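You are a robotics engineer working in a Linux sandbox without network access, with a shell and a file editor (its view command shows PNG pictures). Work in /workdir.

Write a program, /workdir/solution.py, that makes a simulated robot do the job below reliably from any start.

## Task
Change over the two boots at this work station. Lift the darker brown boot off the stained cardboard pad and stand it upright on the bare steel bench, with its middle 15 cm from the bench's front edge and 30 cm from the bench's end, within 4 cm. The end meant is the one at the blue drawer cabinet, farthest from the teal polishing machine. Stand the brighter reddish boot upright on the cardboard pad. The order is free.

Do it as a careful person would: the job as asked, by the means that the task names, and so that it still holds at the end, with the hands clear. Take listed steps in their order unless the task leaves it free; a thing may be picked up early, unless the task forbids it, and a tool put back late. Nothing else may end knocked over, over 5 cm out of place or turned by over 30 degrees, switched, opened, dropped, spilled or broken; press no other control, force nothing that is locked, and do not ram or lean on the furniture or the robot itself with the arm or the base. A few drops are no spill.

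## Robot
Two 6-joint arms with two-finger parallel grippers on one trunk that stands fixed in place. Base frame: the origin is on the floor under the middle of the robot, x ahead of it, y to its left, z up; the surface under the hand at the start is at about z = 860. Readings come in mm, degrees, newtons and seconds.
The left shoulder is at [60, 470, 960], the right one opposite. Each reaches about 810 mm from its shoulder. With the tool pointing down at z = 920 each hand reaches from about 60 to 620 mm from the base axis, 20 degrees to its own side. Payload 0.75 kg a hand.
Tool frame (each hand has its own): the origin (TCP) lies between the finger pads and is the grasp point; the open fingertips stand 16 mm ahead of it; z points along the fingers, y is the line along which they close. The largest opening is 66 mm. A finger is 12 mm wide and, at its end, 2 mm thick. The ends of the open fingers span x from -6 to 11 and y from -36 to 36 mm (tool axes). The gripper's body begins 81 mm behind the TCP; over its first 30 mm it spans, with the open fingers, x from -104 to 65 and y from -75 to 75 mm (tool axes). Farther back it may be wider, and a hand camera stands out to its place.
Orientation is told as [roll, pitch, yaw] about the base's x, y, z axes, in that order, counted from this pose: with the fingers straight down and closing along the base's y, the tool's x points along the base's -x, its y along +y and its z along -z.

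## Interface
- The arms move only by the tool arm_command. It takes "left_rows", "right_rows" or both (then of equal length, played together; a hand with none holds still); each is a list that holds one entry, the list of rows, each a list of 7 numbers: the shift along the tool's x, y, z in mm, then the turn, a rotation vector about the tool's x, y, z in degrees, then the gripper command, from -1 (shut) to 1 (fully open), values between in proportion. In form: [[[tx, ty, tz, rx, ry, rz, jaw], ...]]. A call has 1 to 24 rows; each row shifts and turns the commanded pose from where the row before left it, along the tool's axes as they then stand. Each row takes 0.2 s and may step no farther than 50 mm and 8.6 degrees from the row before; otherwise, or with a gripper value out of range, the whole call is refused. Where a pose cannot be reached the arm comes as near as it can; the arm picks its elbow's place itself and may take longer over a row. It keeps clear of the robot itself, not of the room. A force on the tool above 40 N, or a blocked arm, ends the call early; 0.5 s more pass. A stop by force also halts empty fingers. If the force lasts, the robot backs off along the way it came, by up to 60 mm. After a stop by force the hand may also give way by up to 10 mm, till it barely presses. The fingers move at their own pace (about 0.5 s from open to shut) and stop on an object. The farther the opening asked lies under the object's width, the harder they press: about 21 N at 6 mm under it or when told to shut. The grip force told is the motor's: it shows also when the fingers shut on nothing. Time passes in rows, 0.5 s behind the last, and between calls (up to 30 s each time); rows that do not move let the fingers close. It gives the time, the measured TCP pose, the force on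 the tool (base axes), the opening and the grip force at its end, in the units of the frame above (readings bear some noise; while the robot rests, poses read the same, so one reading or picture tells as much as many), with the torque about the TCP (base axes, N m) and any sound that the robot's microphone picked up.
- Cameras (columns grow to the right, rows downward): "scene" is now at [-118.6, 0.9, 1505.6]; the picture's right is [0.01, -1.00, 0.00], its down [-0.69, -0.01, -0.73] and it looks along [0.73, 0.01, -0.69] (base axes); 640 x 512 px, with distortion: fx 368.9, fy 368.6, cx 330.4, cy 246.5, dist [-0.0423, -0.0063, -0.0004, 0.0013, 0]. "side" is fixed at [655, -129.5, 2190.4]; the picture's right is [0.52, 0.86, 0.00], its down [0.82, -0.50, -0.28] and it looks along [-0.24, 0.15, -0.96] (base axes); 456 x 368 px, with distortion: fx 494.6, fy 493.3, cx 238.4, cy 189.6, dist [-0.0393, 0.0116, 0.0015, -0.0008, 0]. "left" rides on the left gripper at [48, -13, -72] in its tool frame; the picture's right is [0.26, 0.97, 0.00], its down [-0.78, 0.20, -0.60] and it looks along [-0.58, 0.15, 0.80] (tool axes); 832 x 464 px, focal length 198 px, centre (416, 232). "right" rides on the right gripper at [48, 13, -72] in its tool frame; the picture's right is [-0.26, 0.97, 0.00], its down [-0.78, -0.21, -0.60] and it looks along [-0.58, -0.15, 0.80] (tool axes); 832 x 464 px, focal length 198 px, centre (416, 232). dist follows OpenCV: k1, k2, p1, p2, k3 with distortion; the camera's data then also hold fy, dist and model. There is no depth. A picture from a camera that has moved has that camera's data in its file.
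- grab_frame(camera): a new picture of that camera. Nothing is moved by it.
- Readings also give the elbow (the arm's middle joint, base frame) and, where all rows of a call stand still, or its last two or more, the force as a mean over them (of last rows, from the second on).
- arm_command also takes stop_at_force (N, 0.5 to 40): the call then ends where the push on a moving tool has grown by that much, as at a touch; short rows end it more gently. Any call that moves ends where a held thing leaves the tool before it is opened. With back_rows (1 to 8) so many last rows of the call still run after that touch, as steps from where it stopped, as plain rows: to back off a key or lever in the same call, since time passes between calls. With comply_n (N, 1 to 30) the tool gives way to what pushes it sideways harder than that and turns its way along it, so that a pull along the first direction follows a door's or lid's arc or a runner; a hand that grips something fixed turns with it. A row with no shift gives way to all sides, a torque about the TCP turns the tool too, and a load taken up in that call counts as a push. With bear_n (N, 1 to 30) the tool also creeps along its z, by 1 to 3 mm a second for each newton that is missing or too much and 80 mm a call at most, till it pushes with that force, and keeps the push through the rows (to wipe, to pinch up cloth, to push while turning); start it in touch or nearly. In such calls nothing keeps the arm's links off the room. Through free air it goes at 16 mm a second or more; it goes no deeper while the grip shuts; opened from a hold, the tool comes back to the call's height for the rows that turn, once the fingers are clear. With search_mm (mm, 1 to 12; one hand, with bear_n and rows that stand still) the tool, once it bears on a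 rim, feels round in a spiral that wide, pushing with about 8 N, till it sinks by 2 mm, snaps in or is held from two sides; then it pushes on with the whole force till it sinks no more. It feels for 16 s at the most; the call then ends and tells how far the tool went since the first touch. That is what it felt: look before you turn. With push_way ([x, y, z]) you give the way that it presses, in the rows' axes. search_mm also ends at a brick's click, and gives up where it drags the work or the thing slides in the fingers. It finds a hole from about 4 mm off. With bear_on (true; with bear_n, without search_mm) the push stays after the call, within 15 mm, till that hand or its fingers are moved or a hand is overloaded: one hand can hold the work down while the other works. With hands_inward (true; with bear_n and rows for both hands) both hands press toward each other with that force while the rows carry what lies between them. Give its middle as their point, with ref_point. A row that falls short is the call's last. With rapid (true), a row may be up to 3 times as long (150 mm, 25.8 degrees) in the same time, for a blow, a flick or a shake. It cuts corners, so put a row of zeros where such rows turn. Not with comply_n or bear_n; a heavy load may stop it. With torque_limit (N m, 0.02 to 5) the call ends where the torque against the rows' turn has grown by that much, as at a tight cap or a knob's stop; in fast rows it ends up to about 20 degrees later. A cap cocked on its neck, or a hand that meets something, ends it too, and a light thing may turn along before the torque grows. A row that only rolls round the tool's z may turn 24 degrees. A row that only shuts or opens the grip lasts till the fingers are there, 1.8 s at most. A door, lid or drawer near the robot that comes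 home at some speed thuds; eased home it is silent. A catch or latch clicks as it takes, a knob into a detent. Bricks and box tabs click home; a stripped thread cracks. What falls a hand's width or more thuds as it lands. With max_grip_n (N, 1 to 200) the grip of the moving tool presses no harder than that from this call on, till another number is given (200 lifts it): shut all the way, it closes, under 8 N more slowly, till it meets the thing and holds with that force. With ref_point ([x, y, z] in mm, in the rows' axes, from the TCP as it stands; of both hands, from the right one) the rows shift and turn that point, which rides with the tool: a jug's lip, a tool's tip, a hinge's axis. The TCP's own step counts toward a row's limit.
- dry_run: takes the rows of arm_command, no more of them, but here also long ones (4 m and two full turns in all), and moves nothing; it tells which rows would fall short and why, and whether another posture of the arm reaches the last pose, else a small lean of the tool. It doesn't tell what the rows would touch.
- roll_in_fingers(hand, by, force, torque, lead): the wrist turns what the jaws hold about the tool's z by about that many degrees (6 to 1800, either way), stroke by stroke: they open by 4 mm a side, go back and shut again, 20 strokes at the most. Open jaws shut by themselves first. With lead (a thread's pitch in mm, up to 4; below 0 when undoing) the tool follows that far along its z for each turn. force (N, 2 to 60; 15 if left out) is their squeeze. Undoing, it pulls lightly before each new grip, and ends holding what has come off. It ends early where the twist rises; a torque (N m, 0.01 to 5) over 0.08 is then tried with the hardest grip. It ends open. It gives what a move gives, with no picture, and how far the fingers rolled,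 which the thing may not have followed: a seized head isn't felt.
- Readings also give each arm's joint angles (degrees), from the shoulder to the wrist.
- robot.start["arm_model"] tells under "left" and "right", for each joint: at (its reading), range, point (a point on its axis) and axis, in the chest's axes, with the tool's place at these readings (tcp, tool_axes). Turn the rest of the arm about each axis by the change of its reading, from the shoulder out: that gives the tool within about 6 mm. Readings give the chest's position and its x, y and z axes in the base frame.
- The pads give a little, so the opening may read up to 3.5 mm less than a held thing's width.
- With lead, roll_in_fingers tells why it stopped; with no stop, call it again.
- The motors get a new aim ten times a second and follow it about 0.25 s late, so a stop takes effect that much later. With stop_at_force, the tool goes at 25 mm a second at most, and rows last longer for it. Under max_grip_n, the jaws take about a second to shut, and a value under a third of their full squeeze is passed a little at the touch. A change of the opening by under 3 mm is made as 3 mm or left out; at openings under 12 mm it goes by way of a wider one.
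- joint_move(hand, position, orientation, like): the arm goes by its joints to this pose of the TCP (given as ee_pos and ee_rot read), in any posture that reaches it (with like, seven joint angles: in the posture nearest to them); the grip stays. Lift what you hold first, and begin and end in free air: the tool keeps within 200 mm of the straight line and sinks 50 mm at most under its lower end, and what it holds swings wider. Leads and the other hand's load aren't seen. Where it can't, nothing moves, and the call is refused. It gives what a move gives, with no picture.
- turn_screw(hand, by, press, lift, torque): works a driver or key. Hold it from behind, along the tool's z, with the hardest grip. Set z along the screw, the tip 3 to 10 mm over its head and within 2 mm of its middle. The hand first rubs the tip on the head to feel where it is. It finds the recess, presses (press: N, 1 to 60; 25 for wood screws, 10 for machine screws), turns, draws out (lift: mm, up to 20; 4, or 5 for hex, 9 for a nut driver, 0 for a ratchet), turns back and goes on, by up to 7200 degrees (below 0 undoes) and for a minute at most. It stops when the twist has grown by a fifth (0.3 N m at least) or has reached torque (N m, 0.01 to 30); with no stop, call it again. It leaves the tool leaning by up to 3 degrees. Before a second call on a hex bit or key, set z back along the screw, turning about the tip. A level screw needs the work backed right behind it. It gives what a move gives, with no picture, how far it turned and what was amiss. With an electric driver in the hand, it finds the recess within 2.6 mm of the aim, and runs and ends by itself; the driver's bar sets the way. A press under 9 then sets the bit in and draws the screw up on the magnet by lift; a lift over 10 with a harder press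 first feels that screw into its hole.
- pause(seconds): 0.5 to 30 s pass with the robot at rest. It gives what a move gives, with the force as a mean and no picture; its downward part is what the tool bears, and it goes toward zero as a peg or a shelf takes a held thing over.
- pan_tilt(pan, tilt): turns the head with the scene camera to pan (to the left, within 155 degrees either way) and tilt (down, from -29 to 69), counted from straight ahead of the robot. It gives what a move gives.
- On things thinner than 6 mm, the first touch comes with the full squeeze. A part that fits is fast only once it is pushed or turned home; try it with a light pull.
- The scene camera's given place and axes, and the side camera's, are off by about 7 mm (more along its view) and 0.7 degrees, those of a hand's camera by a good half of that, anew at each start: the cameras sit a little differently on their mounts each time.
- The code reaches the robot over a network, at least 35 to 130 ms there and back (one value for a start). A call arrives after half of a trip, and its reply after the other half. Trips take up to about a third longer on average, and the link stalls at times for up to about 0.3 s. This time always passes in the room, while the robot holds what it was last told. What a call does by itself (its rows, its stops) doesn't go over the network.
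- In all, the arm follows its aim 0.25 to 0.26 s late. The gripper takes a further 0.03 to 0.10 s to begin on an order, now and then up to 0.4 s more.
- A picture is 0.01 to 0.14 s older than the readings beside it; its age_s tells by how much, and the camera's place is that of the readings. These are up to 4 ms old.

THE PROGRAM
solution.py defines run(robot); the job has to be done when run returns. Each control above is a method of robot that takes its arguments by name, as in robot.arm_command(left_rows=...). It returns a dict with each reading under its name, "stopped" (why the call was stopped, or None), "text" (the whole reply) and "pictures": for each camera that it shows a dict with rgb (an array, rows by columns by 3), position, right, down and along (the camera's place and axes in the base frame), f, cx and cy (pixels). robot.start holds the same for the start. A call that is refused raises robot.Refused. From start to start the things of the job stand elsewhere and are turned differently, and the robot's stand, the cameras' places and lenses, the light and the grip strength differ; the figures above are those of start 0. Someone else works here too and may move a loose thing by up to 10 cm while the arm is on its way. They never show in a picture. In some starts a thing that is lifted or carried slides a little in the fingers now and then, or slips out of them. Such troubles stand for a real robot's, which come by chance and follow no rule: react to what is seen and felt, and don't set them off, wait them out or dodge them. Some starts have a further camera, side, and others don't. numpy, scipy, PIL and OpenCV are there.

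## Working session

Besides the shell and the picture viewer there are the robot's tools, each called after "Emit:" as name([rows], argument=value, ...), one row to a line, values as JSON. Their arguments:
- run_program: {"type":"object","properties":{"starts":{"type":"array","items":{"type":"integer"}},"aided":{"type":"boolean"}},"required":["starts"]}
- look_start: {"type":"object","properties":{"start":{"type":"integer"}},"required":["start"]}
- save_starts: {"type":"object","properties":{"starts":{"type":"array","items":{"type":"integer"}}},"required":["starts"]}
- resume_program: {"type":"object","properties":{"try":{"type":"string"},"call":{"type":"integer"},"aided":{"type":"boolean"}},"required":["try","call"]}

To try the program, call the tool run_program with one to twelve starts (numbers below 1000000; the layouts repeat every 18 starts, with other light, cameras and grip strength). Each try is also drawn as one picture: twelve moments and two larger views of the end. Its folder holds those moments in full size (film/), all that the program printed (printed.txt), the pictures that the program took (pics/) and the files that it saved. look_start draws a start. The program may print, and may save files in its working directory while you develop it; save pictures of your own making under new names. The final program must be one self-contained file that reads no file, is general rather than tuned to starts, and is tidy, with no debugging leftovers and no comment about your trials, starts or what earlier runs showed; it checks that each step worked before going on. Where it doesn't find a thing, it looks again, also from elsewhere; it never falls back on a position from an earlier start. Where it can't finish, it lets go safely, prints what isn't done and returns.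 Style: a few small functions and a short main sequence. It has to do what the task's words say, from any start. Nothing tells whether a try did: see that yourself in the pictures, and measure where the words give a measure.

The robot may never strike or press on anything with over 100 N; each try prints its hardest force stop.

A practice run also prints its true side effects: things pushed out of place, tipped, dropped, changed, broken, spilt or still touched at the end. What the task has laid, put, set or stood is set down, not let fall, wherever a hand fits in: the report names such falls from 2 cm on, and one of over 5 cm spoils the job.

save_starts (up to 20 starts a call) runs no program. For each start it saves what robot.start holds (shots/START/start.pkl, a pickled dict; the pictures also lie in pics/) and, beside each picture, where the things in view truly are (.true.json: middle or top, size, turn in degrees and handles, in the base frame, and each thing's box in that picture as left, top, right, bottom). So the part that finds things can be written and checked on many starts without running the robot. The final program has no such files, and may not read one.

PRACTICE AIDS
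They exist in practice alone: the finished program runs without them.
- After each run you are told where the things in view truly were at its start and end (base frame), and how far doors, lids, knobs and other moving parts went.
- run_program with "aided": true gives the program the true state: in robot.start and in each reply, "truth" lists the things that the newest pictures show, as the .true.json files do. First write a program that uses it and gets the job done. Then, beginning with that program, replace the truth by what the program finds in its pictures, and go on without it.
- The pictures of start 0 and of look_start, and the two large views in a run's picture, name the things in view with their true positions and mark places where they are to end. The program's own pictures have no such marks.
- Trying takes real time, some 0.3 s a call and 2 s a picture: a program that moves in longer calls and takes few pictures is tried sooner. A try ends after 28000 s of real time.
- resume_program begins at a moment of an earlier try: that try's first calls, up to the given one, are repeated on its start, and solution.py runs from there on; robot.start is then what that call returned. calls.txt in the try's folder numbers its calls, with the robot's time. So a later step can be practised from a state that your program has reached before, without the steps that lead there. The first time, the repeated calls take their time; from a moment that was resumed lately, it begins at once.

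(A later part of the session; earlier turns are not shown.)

Emit:
run_program(starts=[18,19,20,21,24,27], aided=true)

```text
start 18: the program ran to its end; ended at 124 s after 119 calls; force stops 3, the hardest at 40 N; side effects: none; picture: runs/011_start18/film.png
truly, at the start (base frame, mm): dark right boot middle [579.0, 179.0, 962.0], turned 90.0 degrees; reddish left boot middle [348.0, 249.0, 959.0], turned -91.0 degrees; stained cardboard pad middle [590.0, 230.0, 862.0], turned 90.0 degrees
truly, at the end (base frame, mm): dark right boot middle [438.0, -147.0, 958.0], turned -5.0 degrees; reddish left boot middle [618.0, 261.0, 962.0], turned -79.0 degrees; stained cardboard pad middle [595.0, 236.0, 862.0], turned 90.0 degrees
25) cost 67 obst 1 (331,245,860 y-93) -> (580,248,860 y-93) span 384 550 550
    see 0.69 grip [ 344.3  258.8 1010. ] ypr [-88.9  -1.9  -3.4] moved [0.7 2.  2. ] tcp in boot [ -1.1 -20.7  68.7]
    take t100 [ 344.7  258.9 1011.7] err [0.4 0.1 1.7] [-0.3 -0.1 -0. ] span 350 w 65.6 redd(348,249,959 y-91 t0 f860)
    see 0.71 grip [ 347.6  263.1 1012. ] ypr [-88.5  -1.6  -2.8] moved [-4.2  3.2  2.4] tcp in boot [ 4.1 -3.  -0.6]
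    take t101 [ 347.3  262.  1009.3] err [-0.3 -1.1 -2.7] [-0.3 -0.1  0.1] span 349 w 65.6 redd(348,249,959 y-91 t0 f860)
    see 0.71 grip [ 348.1  263.1 1012. ] ypr [-88.3  -1.4  -2.8] moved [-0.   0.5 -0. ] tcp in boot [ 1.1 -0.7 -2.8]
    grip -1 w 8.5 F 33 [ 347.8  263.  1009.6] redd(346,248,959 y-83 t0 f860)
    carry t104 [ 343.9  266.1 1032. ] err [-3.9  3.1 -9.6] [0.8 1.5 0.2] span 366 w 5.1 redd(350,257,980 y-91 t11 f864)
    carry t105 [ 347.5  263.4 1042.2] err [-0.3  0.4  0.6] [0.  0.4 0.1] span 372 w 5.1 redd(354,254,991 y-91 t12 f876)
    carry t107 [ 407.4  260.9 1041.5] err [-0.4 -2.1 -0.1] [0.4 0.3 0. ] span 409 w 5.1 redd(414,253,990 y-91 t12 f873)
    carry t109 [ 469.   262.2 1043.5] err [ 1.2 -0.8  1.9] [-0.5 -0.1 -0. ] span 449 w 5.1 redd(475,254,991 y-91 t12 f875)
    carry t111 [ 527.3  262.  1040.5] err [-0.5 -1.  -1.1] [-0.3 -0.1  0.1] span 491 w 4.8 redd(533,254,987 y-91 t12 f871)
    carry t113 [ 597.4  264.2 1041.6] err [ 0.7 -1.7  0. ] [-0.2 -0.1 -0.3] span 547 w 4.8 redd(602,257,988 y-91 t12 f872)
    carry t114 [ 602.   268.8 1022. ] err [ 5.3  2.9 18.4] [-0.3 -1.6  0.1] span 536 w 5.1 redd(607,256,969 y-87 t11 f861)
    carry t116 [ 600.5  268.8 1021.9] err [ 3.8  2.9 18.3] [-0.5 -2.4  0.2] span 532 w 5.1 redd(606,256,969 y-87 t11 f860)
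    grip 1 w 65.6 F 0 [ 597.   264.3 1009.1] redd(606,256,969 y-87 t11 f860)
    let_go t119 [ 583.3  270.6 1052.9] err [ -0.4   1.1 -20.6] [0.4 2.6 0.4] span 546 w 66.0 redd(618,261,962 y-79 t0 f864)
    let_go t120 [ 581.5  271.  1125.3] err [-1.8  0.4  5.3] [-0.2 -0.7 -0. ] span 581 w 66.0 redd(618,261,962 y-79 t0 f864)
    let_go t123 [ 398.8  469.9 1177.6] err [-1.2 -0.1  7.6] [-0.4 -1.1 -0.4] span 354 w 66.0 redd(618,261,962 y-79 t0 f864)
SURVEY t124 bench (314,-446,860 y-0) pad (307,696,0 y89) [458.3 229.7] {'dark': '(141,305,0 y-4)', 'reddish': '(334,722,0 y-81)'} | true dark(438,-147,958 y-5 t0 f860) redd(618,261,962 y-79 t0 f864) stai(595,236,862 y90 t0 f860)
END t124 dark(438,-147,958 y-5 t0 f860) redd(618,261,962 y-79 t0 f864) stai(595,236,862 y90 t0 f860)

start 19: the program ran to its end; ended at 235 s after 239 calls; force stops 0; side effects: none; picture: runs/011_start19/film.png
truly, at the start (base frame, mm): dark right boot middle [629.0, 179.0, 962.0], turned 90.0 degrees; reddish left boot middle [405.0, 247.0, 959.0], turned 90.0 degrees; stained cardboard pad middle [640.0, 230.0, 862.0], turned 90.0 degrees
truly, at the end (base frame, mm): dark right boot middle [508.0, -127.0, 958.0], turned 100.0 degrees; finishing bench top top [692.0, 750.0, 860.0], turned -90.0 degrees; reddish left boot middle [655.0, 216.0, 962.0], turned 75.0 degrees; stained cardboard pad middle [647.0, 239.0, 862.0], turned 90.0 degrees
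[ 664.9  205.8 1015.8] ypr [62.3 -2.3  0.6] moved [-1.2 -1.5 -1.1] tcp in boot [-0.1 -1.5 10.6]
    take t208 [ 666.6  204.3 1025.7] err [ 1.7 -1.5  9.9] [-1.3 -0.9  0.5] span 554 w 65.2 redd(662,214,962 y65 t0 f864)
    see 0.67 grip [ 663.5  205.9 1016.2] ypr [61.6 -2.3  0.4] moved [-0.6  1.3  0.3] tcp in boot [ 0.4 -3.4  9.6]
    take t209 [ 664.8  204.5 1024.9] err [ 1.3 -1.4  8.7] [-2.3 -0.5  1. ] span 552 w 65.4 redd(661,215,963 y65 t1 f864)
    see 0.68 grip [ 662.3  206.2 1016.6] ypr [61.3 -2.4  0.2] moved [-0.3  1.2  0.5] tcp in boot [ 0.1 -2.9  8.3]
    take t210 [ 662.2  205.3 1025.8] err [-0.1 -0.9  9.2] [-1.2 -0.7  0.5] span 550 w 65.5 redd(659,215,964 y65 t2 f863)
    see 0.66 grip [ 662.7  205.9 1017.2] ypr [61.3 -2.6  0.3] moved [-0.  -0.5  0.6] tcp in boot [-0.4  0.2  8.7]
    take t211 [ 661.8  205.5 1025.9] err [-0.9 -0.4  8.7] [-1.  -0.7  0.3] span 550 w 65.4 redd(659,216,964 y65 t2 f863)
    see 0.63 grip [ 662.7  206.1 1016.9] ypr [61.1 -2.7  0.3] moved [ 0.2  0.1 -0.2] tcp in boot [-0.6  0.6  9. ]
    grip -1 w 15.4 F 30 [ 661.6  207.1 1024.1] redd(660,224,963 y62 t1 f863)
    carry t218 [ 660.3  208.4 1024. ] err [ -1.3   1.3 -32.1] [ 2.9  2.9 -1. ] span 560 w 13.1 redd(659,224,963 y61 t1 f864)
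    carry t219 [ 661.2  207.2 1028.7] err [ -0.4   0.1 -27.4] [ 2.5  2.6 -1.1] span 561 w 10.4 redd(663,221,967 y63 t4 f863)
    carry t222 [ 648.4  221.2 1062.4] err [0.3 1.1 6.3] [-0.4 -0.6  0.1] span 578 w 10.1 redd(647,232,999 y94 t8 f892)
    carry t224 [ 648.8  214.6 1032. ] err [ 0.7 -5.5 13.9] [ 0.2 -1.4 -0.7] span 567 w 10.1 redd(648,227,968 y93 t8 f863)
    carry t225 [ 647.9  215.3 1031.8] err [-0.2 -4.8 13.7] [-0.3 -1.9 -0.9] span 564 w 10.1 redd(647,227,969 y93 t8 f863)
    grip 1 w 65.9 F 0 [ 649.1  217.6 1034. ] redd(658,226,965 y90 t3 f863)
    let_go t229 [ 627.   222.2 1062.1] err [  0.1   9.6 -29.5] [ 0.5  0.5 -0.4] span 557 w 65.9 redd(655,216,962 y75 t0 f864)
    let_go t230 [ 625.4  222.6 1129.3] err [-1.6  0.4  9.3] [-0.6 -0.9  0.1] span 584 w 65.9 redd(655,216,962 y75 t0 f864)
    let_go t233 [ 398.2  469.5 1179.1] err [-1.8 -0.5  9.1] [-0.1 -1.3 -0.5] span 355 w 65.9 redd(655,216,962 y75 t0 f864)
SURVEY t234 bench (349,-445,860 y0) pad (292,674,0 y90) [436. 218.] {'dark': '(154,317,0 y102)', 'reddish': '(304,651,0 y74)'} | true dark(508,-127,958 y100 t0 f860) redd(655,216,962 y75 t0 f864) stai(647,239,862 y90 t0 f860)
END t234 dark(508,-127,958 y100 t0 f860) redd(655,216,962 y75 t0 f864) stai(647,239,862 y90 t0 f860)

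start 20: the program ran to its end; ended at 164 s after 172 calls; force stops 2, the hardest at 40 N; side effects: none; picture: runs/011_start20/film.png
truly, at the start (base frame, mm): dark right boot middle [579.0, 129.0, 962.0], turned 90.0 degrees; finishing bench top top [642.0, 700.0, 860.0], turned -90.0 degrees; reddish left boot middle [384.0, 253.0, 959.0], turned 102.0 degrees; stained cardboard pad middle [590.0, 180.0, 862.0], turned 90.0 degrees
truly, at the end (base frame, mm): dark right boot middle [448.0, -202.0, 958.0], turned 56.0 degrees; finishing bench top top [642.0, 700.0, 860.0], turned -90.0 degrees; reddish left boot middle [616.0, 195.0, 962.0], turned 84.0 degrees; stained cardboard pad middle [593.0, 186.0, 862.0], turned 90.0 degrees
7 -1.1  4.9] [-1.  -1.   0.4] span 398 w 65.6 redd(384,253,959 y102 t0 f860)
    see 0.33 grip [ 391.2  240.3 1019.7] ypr [102.5   1.6  -3.3] moved [-0.1  0.4  0.1] tcp in boot [-1.5 -2.1  4.6]
    take t139 [ 393.1  239.5 1024.4] err [ 1.9 -0.8  4.7] [-1.1 -1.   0.5] span 398 w 65.6 redd(384,253,959 y102 t0 f860)
    see 0.33 grip [ 391.8  240.9 1016.7] ypr [102.5   1.   -3.3] moved [ 0.5 -0.6 -3.1] tcp in boot [-1.8 -1.4  7.7]
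    take t140 [ 393.1  239.7 1024.5] err [ 1.3 -1.2  7.8] [-1.7 -1.1  0.5] span 398 w 66.0 redd(384,253,959 y102 t0 f860)
    see 0.30 grip [ 391.8  240.9 1015.6] ypr [102.4   0.8  -3.3] moved [ 0.1  0.1 -1. ] tcp in boot [-1.6 -1.5  8.8]
    grip -1 w 13.6 F 30 [ 394.1  246.5 1023.6] redd(386,264,959 y95 t0 f860)
    carry t143 [ 386.3  248.2 1029.4] err [ -7.8   1.7 -26.2] [ 3.2  4.4 -1.2] span 406 w 12.4 redd(378,268,965 y94 t3 f859)
    carry t144 [ 393.9  243.3 1044. ] err [ -0.2  -3.2 -11.6] [ 1.6  1.9 -0.6] span 414 w 12.0 redd(388,262,979 y94 t3 f874)
    carry t146 [ 454.   249.6 1057.3] err [-0.   2.   1.7] [-0.  -0.2  0.1] span 425 w 11.6 redd(454,267,992 y85 t4 f889)
    carry t148 [ 513.2  246.8 1055.5] err [-0.8 -0.2 -0.1] [0.  0.  0.1] span 464 w 11.6 redd(513,264,990 y85 t4 f887)
    carry t151 [ 575.2  224.3 1055.9] err [ 1.4 -2.2  0.3] [-0.2 -0.1 -0.2] span 518 w 11.6 redd(576,240,991 y85 t4 f887)
    carry t152 [ 608.   185.2 1055.4] err [ 2.5  1.9 -0.2] [-0.1  0.   0.1] span 564 w 11.6 redd(609,201,990 y85 t4 f887)
    carry t154 [ 606.   178.7 1030.8] err [ 0.5 -4.6 13.2] [-0.1 -0.9 -0.6] span 553 w 11.6 redd(608,196,966 y84 t5 f863)
    carry t156 [ 604.7  179.1 1031.1] err [-0.8 -4.2 13.5] [-0.5 -1.6 -0.8] span 549 w 11.6 redd(607,196,966 y84 t5 f863)
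    grip 1 w 65.6 F 0 [ 610.5  190.7 1029.9] redd(615,196,963 y84 t1 f864)
    let_go t159 [ 586.6  181.9 1062.8] err [ -2.1  -4.2 -25.2] [ 1.5  2.3 -0.9] span 557 w 66.0 redd(616,195,962 y84 t0 f864)
    let_go t160 [ 585.4  183.  1129.2] err [-1.2  1.1  9.2] [-0.5 -0.9  0.2] span 584 w 66.0 redd(616,195,962 y84 t0 f864)
    let_go t163 [ 397.6  467.8 1177.8] err [-2.4 -2.2  7.8] [-0.1 -0.8 -0.4] span 355 w 66.0 redd(616,195,962 y84 t0 f864)
SURVEY t164 bench (295,-480,860 y-1) pad (291,690,0 y90) [450. 224.] {'dark': '(149,297,0 y59)', 'reddish': '(317,699,0 y85)'} | true dark(448,-202,958 y56 t0 f860) redd(616,195,962 y84 t0 f864) stai(593,186,862 y90 t0 f860)
END t164 dark(448,-202,958 y56 t0 f860) redd(616,195,962 y84 t0 f864) stai(593,186,862 y90 t0 f860)

start 21: the program ran to its end; ended at 186 s after 109 calls; force stops 0; side effects: none; picture: runs/011_start21/film.png
truly, at the start (base frame, mm): dark right boot middle [579.0, 129.0, 962.0], turned 90.0 degrees; reddish left boot middle [373.0, 189.0, 959.0], turned 94.0 degrees; stained cardboard pad middle [590.0, 180.0, 862.0], turned 90.0 degrees
truly, at the end (base frame, mm): dark right boot middle [579.0, 129.0, 962.0], turned 90.0 degrees; finishing bench top top [642.0, 700.0, 860.0], turned -90.0 degrees; reddish left boot middle [406.0, 393.0, 959.0], turned 90.0 degrees; stained cardboard pad middle [590.0, 180.0, 862.0], turned 90.0 degrees
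'left', -1, 45) cost 129 obst 1 (578,109,860 y92) -> (377,-10,860 y82) span 599 599 575
    see 0.92 grip [ 593.7  132.3 1024.7] ypr [92.9 -2.9  0.5] moved [ 30.2 -16.9   7.7] tcp in boot [-23.7 175.   83.3]
With the dark boot: a boot has been moved.
    let_go t159 [ 395.6  464.8 1173.2] err [-4.4 -5.2  3.2] [-0.2 -0.4  0.2] span 351 w 65.5 dark(579,129,962 y90 t0 f864)
SURVEY t160 bench (298,-510,860 y-0) pad (285,669,0 y90) [436. 220.] {'dark': '(277,621,0 y92)', 'reddish': '(103,877,0 y90)'} | true dark(579,129,962 y90 t0 f864) redd(406,393,959 y90 t0 f860) stai(590,180,862 y90 t0 f860)
  plan ('left', -1, 45) cost 130 obst 1 (578,110,860 y92) -> (377,-10,860 y82) span 599 599 575
  plan ('left', -1, 45) cost 130 obst 0 (578,110,860 y92) -> (377,-10,860 y82) span 599 599 575
MOVE dark Goal(place=(150, 300), yaw=None, on_pad=False)
  plan ('left', -1, 45) cost 130 obst 1 (578,110,860 y92) -> (377,-10,860 y82) span 599 599 575
    see 0.92 grip [ 593.1  133.  1024.3] ypr [92.6 -2.8 -0.1] moved [ 30.9 -16.3   7.3] tcp in boot [-25.3 176.1  91.3]
With the dark boot: a boot has been moved.
    let_go t172 [ 393.3  468.1 1175.3] err [-6.7 -1.9  5.3] [-0.1 -0.6 -0.3] span 352 w 65.5 dark(579,129,962 y90 t0 f864)
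SURVEY t173 bench (298,-510,860 y-0) pad (285,669,0 y90) [436. 220.] {'dark': '(277,621,0 y92)', 'reddish': '(103,877,0 y89)'} | true dark(579,129,962 y90 t0 f864) redd(406,393,959 y90 t0 f860) stai(590,180,862 y90 t0 f860)
  plan ('left', -1, 45) cost 130 obst 1 (578,109,860 y92) -> (377,-10,860 y82) span 599 599 575
  plan ('left', -1, 45) cost 130 obst 0 (578,109,860 y92) -> (377,-10,860 y82) span 599 599 575
MOVE dark Goal(place=(150, 300), yaw=None, on_pad=False)
  plan ('left', -1, 45) cost 130 obst 1 (578,109,860 y92) -> (377,-10,860 y82) span 599 599 575
    see 0.93 grip [ 594.7  132.6 1024.1] ypr [92.7 -2.8  0.9] moved [ 30.5 -17.9   7.1] tcp in boot [-25.  172.9  85.6]
With the dark boot: a boot has been moved.
    let_go t185 [ 396.8  466.4 1172.5] err [-3.2 -3.6  2.5] [-0.4 -0.4 -0.1] span 351 w 65.5 dark(579,129,962 y90 t0 f864)
SURVEY t186 bench (298,-512,860 y-0) pad (285,671,0 y90) [436. 220.] {'dark': '(277,623,0 y92)', 'reddish': '(103,879,0 y89)'} | true dark(579,129,962 y90 t0 f864) redd(406,393,959 y90 t0 f860) stai(590,180,862 y90 t0 f860)
Not done: the dark boot is not in its place.
Not done: the reddish boot is not in its place.
END t186 dark(579,129,962 y90 t0 f864) redd(406,393,959 y90 t0 f860) stai(590,180,862 y90 t0 f860)

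start 24: the program ran to its end; ended at 149 s after 141 calls; force stops 0; side effects: none; picture: runs/011_start24/film.png
truly, at the start (base frame, mm): dark right boot middle [579.0, 179.0, 962.0], turned 90.0 degrees; reddish left boot middle [372.0, 278.0, 959.0], turned 78.0 degrees; stained cardboard pad middle [590.0, 230.0, 862.0], turned 90.0 degrees
truly, at the end (base frame, mm): dark right boot middle [447.0, -150.0, 958.0], turned 31.0 degrees; finishing bench top top [642.0, 750.0, 860.0], turned -90.0 degrees; reddish left boot middle [597.0, 243.0, 962.0], turned 86.0 degrees; stained cardboard pad middle [591.0, 241.0, 862.0], turned 89.0 degrees
 t123 [ 376.6  281.8 1014.5] err [-1.   1.3  2.9] [-0.5 -0.6  0.2] span 384 w 65.6 redd(372,278,959 y78 t0 f860)
    see 0.41 grip [ 379.4  280.4 1010.9] ypr [81.4  0.1  1.8] moved [ 0.2 -1.8 -0.7] tcp in boot [0.9 3.1 3.5]
    take t124 [ 377.5  283.  1008.8] err [-1.9  2.6 -2.1] [ 0.4  0.4 -0.1] span 384 w 65.6 redd(372,278,959 y78 t0 f860)
    see 0.42 grip [ 379.2  280.2 1012. ] ypr [81.3  0.1  1.8] moved [-0.3  0.2  1.1] tcp in boot [ 2.5  2.  -3.3]
    take t125 [ 378.9  280.3 1009. ] err [-0.3  0.1 -3. ] [0.4 0.2 0.1] span 386 w 65.6 redd(372,278,959 y78 t0 f860)
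    see 0.38 grip [ 378.4  280.2 1011.9] ypr [81.2  0.   1.7] moved [-0.1  0.8 -0.2] tcp in boot [ 0.2 -0.5 -2.8]
    grip -1 w 8.4 F 31 [ 379.4  279.4 1009.6] redd(372,279,959 y74 t0 f860)
    carry t128 [ 379.1  279.2 1034.8] err [-0.3 -0.2 -6.8] [0.5 0.8 0.3] span 406 w 8.4 redd(372,278,984 y77 t2 f880)
    carry t129 [ 378.3  280.2 1041.3] err [-1.1  0.8 -0.3] [-0.2  0.1  0. ] span 406 w 8.4 redd(372,278,991 y77 t3 f885)
    carry t131 [ 437.4  281.2 1044.6] err [-2.  1.  3.] [-0.2 -0.2  0.1] span 442 w 8.4 redd(432,280,994 y77 t3 f889)
    carry t133 [ 500.4  281.  1041.1] err [ 1.   0.  -0.5] [-0.1 -0.1  0.1] span 485 w 8.0 redd(496,281,991 y77 t3 f887)
    carry t135 [ 559.9  279.3 1041. ] err [ 0.5 -2.5 -0.6] [ 0.   0.4 -0.1] span 532 w 8.0 redd(555,281,991 y77 t2 f888)
    carry t137 [ 603.   246.9 1041.5] err [ 2.7 -0.1 -0.1] [-0.5  0.  -0.6] span 587 w 8.0 redd(597,247,991 y87 t3 f886)
    carry t139 [ 599.9  244.5 1015.6] err [-0.4 -2.5 12. ] [-0.  -0.5 -0.2] span 573 w 8.4 redd(594,245,966 y87 t2 f863)
    carry t140 [ 598.9  243.5 1014.9] err [-1.4 -3.5 11.3] [-0.5 -1.1 -0. ] span 571 w 8.4 redd(593,244,965 y86 t2 f863)
    grip 1 w 66.0 F 0 [ 602.2  249.  1011.4] redd(597,243,962 y86 t0 f864)
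    let_go t143 [ 589.8  245.3 1065.5] err [  0.6   1.3 -10.5] [0.4 0.7 0.6] span 589 w 66.0 redd(597,243,962 y86 t0 f864)
    let_go t144 [ 588.1  244.7 1093.7] err [ -1.7  -0.6 -26.3] [ 0.7  1.  -0. ] span 606 w 66.0 redd(597,243,962 y86 t0 f864)
    let_go t147 [ 398.5  471.8 1179.6] err [-1.5  1.8  9.6] [-0.6 -1.8 -0.3] span 354 w 66.0 redd(597,243,962 y86 t0 f864)
SURVEY t148 bench (303,-459,860 y1) pad (290,690,0 y89) [442. 220.] {'dark': '(147,303,0 y32)', 'reddish': '(301,692,0 y86)'} | true dark(447,-150,958 y31 t0 f860) redd(597,243,962 y86 t0 f864) stai(591,241,862 y89 t0 f860)
END t148 dark(447,-150,958 y31 t0 f860) redd(597,243,962 y86 t0 f864) stai(591,241,862 y89 t0 f860)

start 27: the program ran to its end; ended at 213 s after 221 calls; force stops 0; side effects: none; picture: runs/011_start27/film.png
truly, at the start (base frame, mm): dark right boot middle [579.0, 129.0, 962.0], turned 90.0 degrees; reddish left boot middle [366.0, 185.0, 959.0], turned 110.0 degrees; stained cardboard pad middle [590.0, 180.0, 862.0], turned 90.0 degrees
truly, at the end (base frame, mm): dark right boot middle [461.0, -208.0, 958.0], turned 60.0 degrees; finishing bench top top [642.0, 700.0, 860.0], turned -90.0 degrees; reddish left boot middle [599.0, 186.0, 962.0], turned 84.0 degrees; stained cardboard pad middle [589.0, 183.0, 862.0], turned 90.0 degrees
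 289.2 1024.4] err [ 1.1 -2.5  6. ] [-2.  -0.8  0.3] span 329 w 65.9 redd(388,310,960 y85 t1 f860)
    see 0.22 grip [ 388.8  291.8 1018.9] ypr [83.2  1.7 -2.6] moved [0.  1.1 0.6] tcp in boot [-2.5 -2.8  5.3]
    take t182 [ 388.6  289.3 1024.5] err [-0.2 -2.5  5.6] [-1.5 -0.9  0.2] span 328 w 65.9 redd(387,310,960 y85 t2 f859)
    see 0.25 grip [ 388.5  292.2 1018.9] ypr [83.1  1.8 -2.7] moved [0.3 0.3 0.1] tcp in boot [-3.  -0.7  5.4]
    take t183 [ 388.2  289.2 1024.8] err [-0.3 -3.   5.9] [-1.  -1.   0.3] span 328 w 65.9 redd(386,310,960 y85 t2 f859)
    see 0.26 grip [ 388.2  292.6 1019.2] ypr [83.1  1.9 -2.7] moved [0.4 0.4 0.3] tcp in boot [-3.5 -0.7  5.5]
    grip -1 w 14.6 F 27 [ 389.9  299.4 1023.7] redd(389,324,959 y81 t0 f860)
    carry t190 [ 384.2  301.1 1029.6] err [ -5.7   1.7 -26.1] [ 3.9  3.6 -1.8] span 339 w 11.8 redd(384,326,965 y79 t3 f860)
    carry t192 [ 389.4  298.  1049. ] err [-0.5 -1.4 -6.7] [ 1.5  1.  -0.6] span 348 w 11.1 redd(392,321,983 y81 t4 f877)
    carry t194 [ 449.1  298.  1055.2] err [-0.8 -0.9 -0.5] [-0.2  0.5 -0.2] span 384 w 11.1 redd(452,318,988 y82 t4 f885)
    carry t196 [ 510.2  257.9 1055.5] err [ 0.7 -0.5 -0.2] [-0.1 -0.3 -0.2] span 442 w 11.1 redd(515,278,988 y82 t5 f885)
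    carry t198 [ 572.1  199.6 1055.5] err [ 3.1  1.8 -0.2] [0.  0.2 0.5] span 518 w 10.9 redd(575,219,987 y82 t5 f885)
    carry t200 [ 591.2  171.2 1056.3] err [-0.  -1.9  0.6] [ 0.1  0.4 -0.3] span 564 w 10.9 redd(592,191,988 y91 t5 f885)
    carry t202 [ 590.1  169.3 1034.1] err [-1.1 -3.8 16.4] [-0.2 -1.2 -0.7] span 550 w 10.9 redd(593,190,967 y91 t6 f862)
    carry t203 [ 590.   169.  1033.9] err [-1.2 -4.1 16.2] [-0.8 -1.8 -0.6] span 548 w 10.9 redd(593,190,967 y91 t6 f862)
    grip 1 w 65.7 F 0 [ 592.1  171.8 1036.4] redd(603,190,963 y91 t1 f864)
    let_go t207 [ 572.4  174.2 1061.8] err [  2.3   7.  -32.5] [-0.1  0.2 -0.3] span 543 w 65.9 redd(599,186,962 y84 t0 f864)
    let_go t208 [ 570.9  175.9 1125.6] err [-1.5  1.7  5.6] [-0.1 -0.5 -0.3] span 570 w 65.9 redd(599,186,962 y84 t0 f864)
    let_go t212 [ 397.8  467.6 1177.7] err [-2.2 -2.4  7.7] [-0.2 -1.1 -0.2] span 354 w 65.9 redd(599,186,962 y84 t0 f864)
SURVEY t213 bench (312,-518,860 y0) pad (294,686,0 y90) [445.  227.4] {'dark': '(161,298,0 y61)', 'reddish': '(307,691,0 y83)'} | true dark(461,-208,958 y60 t0 f860) redd(599,186,962 y84 t0 f864) stai(589,183,862 y90 t0 f860)
END t213 dark(461,-208,958 y60 t0 f860) redd(599,186,962 y84 t0 f864) stai(589,183,862 y90 t0 f860)
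```

```bash
cd /workdir; cut -c1-190 runs/011_start18/printed.txt; echo; cut -c1-190 runs/011_start21/printed.txt | head -50
```

```text
SURVEY t10 bench (314,-446,860 y-0) pad (303,691,0 y90) [459.6 231.6] {'dark': '(292,636,0 y91)', 'reddish': '(53,706,0 y-93)'} | true dark(579,179,962 y90 t0 f864) redd(348,249,959 y-91 t0 
  plan ('left', -1, 45) cost 116 obst 1 (606,190,860 y91) -> (406,-30,860 y71) span 567 578 578
  plan ('left', -1, 45) cost 114 obst 0 (606,190,860 y91) -> (406,-10,860 y81) span 567 582 582
MOVE dark Goal(place=(150, 300), yaw=None, on_pad=False)
  plan ('left', -1, 45) cost 116 obst 1 (606,190,860 y91) -> (406,-30,860 y71) span 567 578 578
    see 0.97 grip [ 577.1  182.1 1005. ] ypr [94.1  2.2  3.6] moved [  0.7  28.8 -12. ] tcp in boot [  1.6 134.6  97.1]
  plan ('left', -1, 45) cost 112 obst 1 (567,183,860 y91) -> (427,-77,860 y11) span 544 570 570
    see 0.81 grip [ 580.5  179.6 1009.8] ypr [94.   3.1  2.1] moved [-2.9 -2.9  4.9] tcp in boot [-4.7 30.2 52.5]
    take t23 [ 584.4  175.4 1021.2] err [ 3.9 -4.2 11.4] [-1.3 -1.4  0.1] span 535 w 66.0 dark(579,179,962 y90 t0 f864)
    see 0.50 grip [ 582.6  182.7 1010.8] ypr [94.1  2.8  2.2] moved [ 2.9 -2.3  1.2] tcp in boot [-7.9 -0.9 10. ]
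    take t24 [ 584.   175.8 1020.7] err [ 1.4 -6.9  9.9] [-2.  -1.5  0.3] span 534 w 66.0 dark(579,179,962 y90 t0 f864)
    see 0.53 grip [ 583.1  182.7 1010.5] ypr [94.3  2.6  2.4] moved [ 0.  -0.6 -0.3] tcp in boot [-7.4  0.1  9.9]
    take t25 [ 582.1  176.7 1020.6] err [-1.  -6.  10.1] [-2.2 -1.4  0.2] span 533 w 66.0 dark(578,180,963 y90 t1 f864)
    see 0.57 grip [ 582.7  184.  1011.3] ypr [94.5  2.6  2.6] moved [1.3 0.4 0.9] tcp in boot [-7.7  1.6  8.9]
    take t26 [ 580.7  178.9 1020.7] err [-2.  -5.1  9.4] [-1.9 -1.1  0.5] span 532 w 66.0 dark(577,182,963 y90 t1 f863)
    see 0.53 grip [ 583.3  186.2 1011.2] ypr [94.6  2.6  2.6] moved [ 2.1 -0.7 -0. ] tcp in boot [-7.4  3.6  9. ]
   !! STOPPED stopped in row 2 (left hand): the force on the tool passed its limit at 40 N (the readings are from after the stop); the commanded pose is now the measured one
    take t27 [ 581.4  180.7 1021.2] err [-1.9 -5.5 10. ] [-1.8 -1.3  0.5] span 532 w 66.0 dark(578,183,962 y90 t0 f864)
With the dark boot: the fingers met something.
    let_go t29 [ 559.1  177.2 1076.8] err [-0.9  0.5 -3.1] [ 0.6  0.1 -0.3] span 543 w 66.0 dark(578,183,962 y90 t0 f864)
    let_go t30 [ 557.8  177.9 1127.6] err [-1.3  0.7  7.6] [-0.6 -0.6  0.1] span 565 w 66.0 dark(578,183,962 y90 t0 f864)
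    let_go t33 [ 397.8  468.8 1179.1] err [-2.2 -1.2  9.1] [-0.5 -1.2  0. ] span 355 w 66.0 dark(578,183,962 y90 t0 f864)
SURVEY t34 bench (314,-446,860 y-0) pad (302,694,0 y89) [461.2 229.8] {'dark': '(290,640,0 y91)', 'reddish': '(53,706,0 y-93)'} | true dark(578,183,962 y90 t0 f864) redd(348,249,959 y-91 t0 
  plan ('left', -1, 45) cost 115 obst 1 (604,194,860 y91) -> (464,-66,860 y11) span 564 583 583
  plan ('left', -1, 45) cost 114 obst 0 (604,194,860 y91) -> (404,-6,860 y81) span 564 578 578
MOVE dark Goal(place=(150, 300), yaw=None, on_pad=False)
  plan ('left', -1, 45) cost 115 obst 1 (604,194,860 y91) -> (464,-66,860 y11) span 564 583 583
    see 0.96 grip [ 576.5  186.4 1004.8] ypr [93.8  2.1  4. ] moved [  0.5  28.  -12.2] tcp in boot [  3.1 138.9  93.2]
  plan ('left', -1, 35) cost 111 obst 1 (565,188,860 y91) -> (425,-52,860 y1) span 570 585 585
    see 0.85 grip [ 576.1  180.1 1013.1] ypr [94.2  2.8  1.4] moved [-6.6  1.5  8. ] tcp in boot [-3.5 19.3 53.4]
    take t47 [ 576.6  178.  1018.6] err [ 0.5 -2.1  5.5] [-0.2 -0.2 -0.4] span 560 w 66.0 dark(578,183,962 y90 t0 f864)
    see 0.77 grip [ 577.8  183.2 1012.8] ypr [94.4  2.6  1.5] moved [ 3.  -2.  -0.1] tcp in boot [-5.4  1.8  5.5]
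    take t48 [ 578.2  180.2 1015.5] err [ 0.4 -3.   2.7] [-0.9 -0.5  0.2] span 558 w 66.0 dark(578,183,962 y90 t0 f864)
    see 0.80 grip [ 579.   183.7 1012.3] ypr [94.5  2.6  1.6] moved [ 0.4 -1.2 -0.4] tcp in boot [-3.6  1.2  3. ]
    take t49 [ 578.3  180.5 1015.5] err [-0.7 -3.2  3.2] [-0.9 -0.7  0.2] span 557 w 66.0 dark(578,183,962 y90 t0 f864)
    see 0.77 grip [ 579.3  184.  1012.1] ypr [94.6  2.5  1.7] moved [ 0.3 -0.4 -0.2] tcp in boot [-3.6  1.4  3.2]
    take t50 [ 577.6  181.3 1015.8] err [-1.7 -2.7  3.7] [-0.7 -0.4  0.2] span 558 w 66.0 dark(578,184,962 y90 t0 f864)
    see 0.77 grip [ 579.5  184.9 1012.7] ypr [94.8  2.6  1.7] moved [ 0.9 -0.2  0.7] tcp in boot [-3.6  2.3  2.9]
    take t51 [ 578.1  182.2 1015.7] err [-1.4 -2.7  3. ] [-0.5 -0.3 -0.2] span 558 w 66.0 dark(578,185,962 y90 t0 f864)
    see 0.73 grip [ 579.7  185.2 1012.5] ypr [94.9  2.6  1.7] moved [ 0.3 -0.2 -0.2] tcp in boot [-3.   1.9  3.1]
    grip -1 w 10.9 F 32 [ 582.8  194.2 1013.5] dark(581,196,962 y78 t0 f864)
    carry t54 [ 580.4  195.3 1023. ] err [ -2.4   1.1 -22.5] [ 1.5  2.7 -0. ] span 569 w 10.2 dark(578,199,972 y78 t2 f869)
    carry t55 [ 583.4  195.3 1031.9] err [  0.6   1.1 -13.6] [1.  1.4 0.2] span 571 w 10.2 dark(582,198,981 y79 t1 f879)
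    carry t57 [ 544.9  129.6 1051. ] err [ 1.3 -1.5  5.5] [-0.4 -1.3  0.3] span 567 w 10.2 dark(547,131,1000 y69 t3 f897)
    carry t59 [ 505.2   66.1 1046.3] err [1.6 1.4 0.8] [ 0.4 -0.3  0.2] span 561 w 10.2 dark(509,67,994 y49 t2 f891)
    carry t62 [ 476.3   -2.4 1051.3] err [-3.3  1.6  5.8] [ 0.1 -0.3 -0.1] span 572 w 10.2 dark(484,-3,996 y19 t2 f893)
   !! STOPPED stopped in row 8 (left hand): the force on the tool passed its limit at 40 N (the readings are from after the stop); the commanded pose is now the measured one
    carry t64 [ 433.3  -67.8 1039.6] err [ 1.5  1.7 -5.9] [ 0.7 -0.1 -0.1] span 598 w 9.9 dark(443,-71,981 y-10 t3 f878)
   !! STOPPED stopped in row 3 (left hand): the force on the tool passed its limit at 40 N (the readings are from after the stop); the commanded pose is now the measured one
    carry t66 [ 433.4  -67.7 1019.9] err [ 1.6  1.8 12.4] [ 1.5  0.5 -0.1] span 593 w 9.9 dark(442,-70,961 y-10 t4 f859)
    carry t67 [ 435.2  -67.8 1018.4] err [ 3.4  1.7 10.9] [-1.   0.1  1. ] span 585 w 10.2 dark(443,-72,960 y-9 t1 f860)
    grip 1 w 65.6 F 0 [ 432.7  -69.2 1013.7] dark(444,-70,958 y-9 t0 f860)
    let_go t70 [ 427.9  -56.5 1052. ] err [  0.6  -4.3 -23.8] [ 1.5  1.1 -0.4] span 594 w 65.6 dark(444,-70,958 y-9 t0 f860)
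    let_go t71 [ 427.1  -55.4 1083.3] err [ -0.8   1.1 -36.7] [-0.7 -0.3  0.1] span 604 w 65.6 dark(444,-70,958 y-9 t0 f860)
    let_go t76 [ 399.   472.4 1166. ] err [-1.   2.4 -4. ] [-0.6  0.7  0.3] span 350 w 65.6 dark(444,-70,958 y-9 t0 f860)
SURVEY t77 bench (314,-446,860 y-0) pad (302,710,0 y89) [461.4 231.2] {'dark': '(146,381,0 y-9)', 'reddish': '(53,707,0 y-93)'} | true dark(444,-70,958 y-9 t0 f860) redd(348,249,959 y-91 t0 
  plan ('right', 1, 25) cost 47 obst 1 (460,-65,860 y-9) -> (464,-146,860 y-29) span 554 556 509
  plan ('right', 1, 25) cost 47 obst 0 (460,-65,860 y-9) -> (464,-146,860 y-29) span 554 556 509
MOVE dark Goal(place=(150, 300), yaw=None, on_pad=False)
  plan ('right', 1, 25) cost 47 obst 1 (460,-65,860 y-9) -> (464,-146,860 y-29) span 554 556 509
    see 0.76 grip [ 429.5  -90.8 1022.4] ypr [-8.7  1.6  1.5] moved [-18.3 -30.    5.4] tcp in boot [ 20.1 -43.5  87. ]
With the dark boot: a boot has been moved.
    let_go t89 [ 400.6 -468.1 1176. ] err [0.6 1.9 6. ] [ 0.7 -0.5  0.7] span 356 w 66.0 dark(438,-147,958 y-5 t0 f860)
SURVEY t90 bench (314,-446,860 y-0) pad (302,710,0 y89) [461.  232.1] {'dark': '(140,305,0 y-4)', 'reddish': '(53,707,0 y-93)'} | true dark(438,-147,958 y-5 t0 f860) redd(348,249,959 y-91 t0
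MOVE reddish Goal(place=array([301.9, 709.9]), yaw=np.float64(88.65210723876955), on_pad=True)
  plan ('left', 1, 25) cost 67 obst 1 (367,261,860 y-93) -> (616,264,860 y-93) span 396 574 574
    see 0.87 grip [ 342.1  259.4 1008.1] ypr [-89.9  -2.5  -4.1] moved [ 10.9 -24.8  -8.9] tcp in boot [ -8.9 -53.  100.9]
  plan ('left', 1, 25) cost 67 obst 1 (331,245,860 y-93) -> (580,248,860 y-93) span 384 550 550
    see 0.69 grip [ 344.3  258.8 1010. ] ypr [-88.9  -1.9  -3.4] moved [0.7 2.  2. ] tcp in boot [ -1.1 -20.7  68.7]
    take t100 [ 344.7  258.9 1011.7] err [0.4 0.1 1.7] [-0.3 -0.1 -0. ] span 350 w 65.6 redd(348,249,959 y-91 t0 f860)
    see 0.71 grip [ 347.6  263.1 1012. ] ypr [-88.5  -1.6  -2.8] moved [-4.2  3.2  2.4] tcp in boot [ 4.1 -3.  -0.6]
    take t101 [ 347.3  262.  1009.3] err [-0.3 -1.1 -2.7] [-0.3 -0.1  0.1] span 349 w 65.6 redd(348,249,959 y-91 t0 f860)
    see 0.71 grip [ 348.1  263.1 1012. ] ypr [-88.3  -1.4  -2.8] moved [-0.   0.5 -0. ] tcp in boot [ 1.1 -0.7 -2.8]
    grip -1 w 8.5 F 33 [ 347.8  263.  1009.6] redd(346,248,959 y-83 t0 f860)
    carry t104 [ 343.9  266.1 1032. ] err [-3.9  3.1 -9.6] [0.8 1.5 0.2] span 366 w 5.1 redd(350,257,980 y-91 t11 f864)
    carry t105 [ 347.5  263.4 1042.2] err [-0.3  0.4  0.6] [0.  0.4 0.1] span 372 w 5.1 redd(354,254,991 y-91 t12 f876)
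    carry t107 [ 407.4  260.9 1041.5] err [-0.4 -2.1 -0.1] [0.4 0.3 0. ] span 409 w 5.1 redd(414,253,990 y-91 t12 f873)
    carry t109 [ 469.   262.2 1043.5] err [ 1.2 -0.8  1.9] [-0.5 -0.1 -0. ] span 449 w 5.1 redd(475,254,991 y-91 t12 f875)
    carry t111 [ 527.3  262.  1040.5] err [-0.5 -1.  -1.1] [-0.3 -0.1  0.1] span 491 w 4.8 redd(533,254,987 y-91 t12 f871)
    carry t113 [ 597.4  264.2 1041.6] err [ 0.7 -1.7  0. ] [-0.2 -0.1 -0.3] span 547 w 4.8 redd(602,257,988 y-91 t12 f872)
    carry t114 [ 602.   268.8 1022. ] err [ 5.3  2.9 18.4] [-0.3 -1.6  0.1] span 536 w 5.1 redd(607,256,969 y-87 t11 f861)
    carry t116 [ 600.5  268.8 1021.9] err [ 3.8  2.9 18.3] [-0.5 -2.4  0.2] span 532 w 5.1 redd(606,256,969 y-87 t11 f860)
    grip 1 w 65.6 F 0 [ 597.   264.3 1009.1] redd(606,256,969 y-87 t11 f860)
    let_go t119 [ 583.3  270.6 1052.9] err [ -0.4   1.1 -20.6] [0.4 2.6 0.4] span 546 w 66.0 redd(618,261,962 y-79 t0 f864)
    let_go t120 [ 581.5  271.  1125.3] err [-1.8  0.4  5.3] [-0.2 -0.7 -0. ] span 581 w 66.0 redd(618,261,962 y-79 t0 f864)
    let_go t123 [ 398.8  469.9 1177.6] err [-1.2 -0.1  7.6] [-0.4 -1.1 -0.4] span 354 w 66.0 redd(618,261,962 y-79 t0 f864)
SURVEY t124 bench (314,-446,860 y-0) pad (307,696,0 y89) [458.3 229.7] {'dark': '(141,305,0 y-4)', 'reddish': '(334,722,0 y-81)'} | true dark(438,-147,958 y-5 t0 f860) redd(618,261,962 y-79 
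END t124 dark(438,-147,958 y-5 t0 f860) redd(618,261,962 y-79 t0 f864) stai(595,236,862 y90 t0 f860)

SURVEY t9 bench (298,-510,860 y-0) pad (286,671,0 y90) [438. 218.] {'dark': '(275,621,0 y93)', 'reddish': '(72,679,0 y92)'} | true dark(579,129,962 y90 t0 f864) redd(373,189,959 y94 t0 f860)
  plan ('left', -1, 45) cost 339 obst 1 (576,110,860 y93) -> (535,-10,860 y3) span 599 604 604
  plan ('left', -1, 45) cost 130 obst 0 (576,110,860 y93) -> (395,-10,860 y83) span 599 599 582
MOVE reddish Goal(place=(np.float64(86.87099396575428), np.float64(800.5044500402063)), yaw=90, on_pad=False)
  plan ('left', -1, 25) cost 52 obst 1 (373,169,860 y92) -> (389,290,860 y92) span 500 500 434
    see 0.90 grip [ 387.3  194.1 1016.8] ypr [93.1 -2.5 -0.9] moved [ 32.7 -15.5  -0.2] tcp in boot [-31.4  82.8 100.7]
  plan ('left', -1, 25) cost 49 obst 1 (389,209,860 y92) -> (405,330,860 y92) span 481 481 425
    see 0.61 grip [ 384.5  192.1 1015.1] ypr [91.9 -2.5  0.1] moved [-2.   2.9 -1.5] tcp in boot [-2.  15.  70.7]
    take t22 [ 384.7  191.3 1012.7] err [ 0.2 -0.8 -2.4] [-0.   0.5  0.1] span 464 w 66.1 redd(373,189,959 y94 t0 f860)
    see 0.45 grip [ 383.8  185.7 1015.9] ypr [91.6 -3.  -0.1] moved [-6.4  1.   1. ] tcp in boot [ 5.4 -1.1 -3.5]
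    take t23 [ 383.9  189.7 1011.5] err [ 0.1  4.  -4.4] [-0.   0.2 -0.2] span 463 w 66.1 redd(373,189,959 y94 t0 f860)
    see 0.45 grip [ 384.   185.2 1016.2] ypr [91.7 -3.1 -0.2] moved [-0.5 -0.2  0.3] tcp in boot [ 4.3  0.  -4.9]
    take t24 [ 384.7  184.5 1017. ] err [ 0.7 -0.7  0.8] [ 0.3 -0.   0. ] span 471 w 66.1 redd(373,189,959 y94 t0 f860)
    see 0.51 grip [ 383.3  186.6 1016.5] ypr [91.8 -3.  -0.6] moved [1.5 0.7 0.2] tcp in boot [-2.1 -1.3  0.6]
    grip -1 w 7.4 F 25 [ 384.7  184.6 1017.8] redd(373,187,959 y93 t0 f860)
    carry t27 [ 383.9  182.1 1042.8] err [-0.8 -2.5 -7. ] [0.4 0.7 0.2] span 488 w 6.1 redd(375,183,983 y96 t3 f878)
    carry t28 [ 384.3  182.4 1049.3] err [-0.4 -2.2 -0.5] [-0.2  0.3 -0.3] span 489 w 6.1 redd(376,183,990 y96 t4 f883)
    carry t30 [ 406.8  246.1 1052.4] err [1.8 1.6 2.6] [-0.3 -0.1  0.3] span 462 w 6.1 redd(400,246,994 y97 t5 f885)
    carry t32 [ 401.   306.3 1050.4] err [0.5 0.7 0.6] [-0.3 -0.3 -0.2] span 424 w 6.1 redd(394,307,992 y96 t5 f883)
    carry t34 [ 399.   301.3 1021.8] err [-1.5 -4.3 10. ] [-2.  -1.2  0.3] span 404 w 6.7 redd(391,303,963 y95 t4 f858)
    carry t35 [ 400.3  303.7 1019.7] err [-0.2 -1.9  7.9] [-1.  -1.  -0.5] span 403 w 6.7 redd(392,306,961 y94 t3 f860)
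    grip 1 w 65.0 F 0 [ 403.3  311.7 1012.7] redd(398,304,959 y91 t0 f860)
    let_go t38 [ 390.7  306.1 1066.8] err [  0.1   1.6 -10.1] [ 1.   1.4 -0.2] span 434 w 65.5 redd(398,304,959 y90 t0 f860)
    let_go t39 [ 389.5  304.6 1122.8] err [-1.2 -1.5  2.8] [-0.2 -0.3  0. ] span 472 w 65.5 redd(398,304,959 y90 t0 f860)
    let_go t41 [ 396.9  470.4 1171.4] err [-3.1  0.4  1.4] [-0.5 -0.2 -0.6] span 351 w 65.5 redd(406,393,959 y90 t0 f860)
SURVEY t42 bench (298,-512,860 y-0) pad (286,671,0 y90) [436. 218.] {'dark': '(277,623,0 y92)', 'reddish': '(103,879,0 y89)'} | true dark(579,129,962 y90 t0 f864) redd(406,393,959 y90 t0 f86
  plan ('left', -1, 45) cost 129 obst 1 (578,110,860 y92) -> (377,-10,860 y82) span 599 599 575
  plan ('left', -1, 45) cost 129 obst 0 (578,110,860 y92) -> (377,-10,860 y82) span 599 599 575
MOVE dark Goal(place=(150, 300), yaw=None, on_pad=False)
  plan ('left', -1, 45) cost 129 obst 1 (578,110,860 y92) -> (377,-10,860 y82) span 599 599 575
    see 0.91 grip [ 590.7  133.  1024.4] ypr [92.7 -2.8 -0.7] moved [ 31.  -14.    7.4] tcp in boot [-27.  167.6  91.7]
With the dark boot: a boot has been moved.
    let_go t54 [ 395.   467.  1177.6] err [-5.  -3.   7.6] [-0.3 -0.7 -0.1] span 354 w 65.5 dark(579,129,962 y90 t0 f864)
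SURVEY t55 bench (298,-512,860 y-0) pad (285,671,0 y90) [436. 220.] {'dark': '(277,623,0 y92)', 'reddish': '(103,879,0 y89)'} | true dark(579,129,962 y90 t0 f864) redd(406,393,959 y90 t0 f86
  plan ('left', -1, 45) cost 130 obst 1 (578,109,860 y92) -> (377,-10,860 y82) span 599 599 575
  plan ('left', -1, 45) cost 130 obst 0 (578,109,860 y92) -> (377,-10,860 y82) span 599 599 575
MOVE dark Goal(place=(150, 300), yaw=None, on_pad=False)
  plan ('left', -1, 45) cost 130 obst 1 (578,109,860 y92) -> (377,-10,860 y82) span 599 599 575
    see 0.92 grip [ 594.8  132.7 1024.4] ypr [92.6 -2.8  0.9] moved [ 30.6 -18.    7.4] tcp in boot [-24.7 177.5  83.8]
With the dark boot: a boot has been moved.
    let_go t67 [ 396.4  468.3 1170.3] err [-3.6 -1.7  0.3] [-0.4 -0.6 -0.1] span 348 w 65.5 dark(579,129,962 y90 t0 f864)
SURVEY t68 bench (298,-512,860 y-0) pad (286,672,0 y90) [436. 218.] {'dark': '(277,623,0 y92)', 'reddish': '(103,879,0 y89)'} | true dark(579,129,962 y90 t0 f864) redd(406,393,959 y90 t0 f86
  plan ('left', -1, 45) cost 130 obst 1 (578,109,860 y92) -> (377,-10,860 y82) span 600 600 575
  plan ('left', -1, 45) cost 130 obst 0 (578,109,860 y92) -> (377,-10,860 y82) span 600 600 575
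MOVE dark Goal(place=(150, 300), yaw=None, on_pad=False)
  plan ('left', -1, 45) cost 130 obst 1 (578,109,860 y92) -> (377,-10,860 y82) span 600 600 575
    see 0.91 grip [ 592.5  132.9 1024.7] ypr [92.8 -2.8 -0.2] moved [ 30.8 -15.8   7.7] tcp in boot [-26.7 175.4  90.9]
With the dark boot: a boot has been moved.
    let_go t80 [ 397.4  468.2 1177.2] err [-2.6 -1.8  7.2] [-0.2 -0.3 -0. ] span 356 w 65.5 dark(579,129,962 y90 t0 f864)
SURVEY t81 bench (298,-510,860 y-0) pad (285,669,0 y90) [436. 220.] {'dark': '(277,621,0 y92)', 'reddish': '(103,877,0 y89)'} | true dark(579,129,962 y90 t0 f864) redd(406,393,959 y90 t0 f86
```

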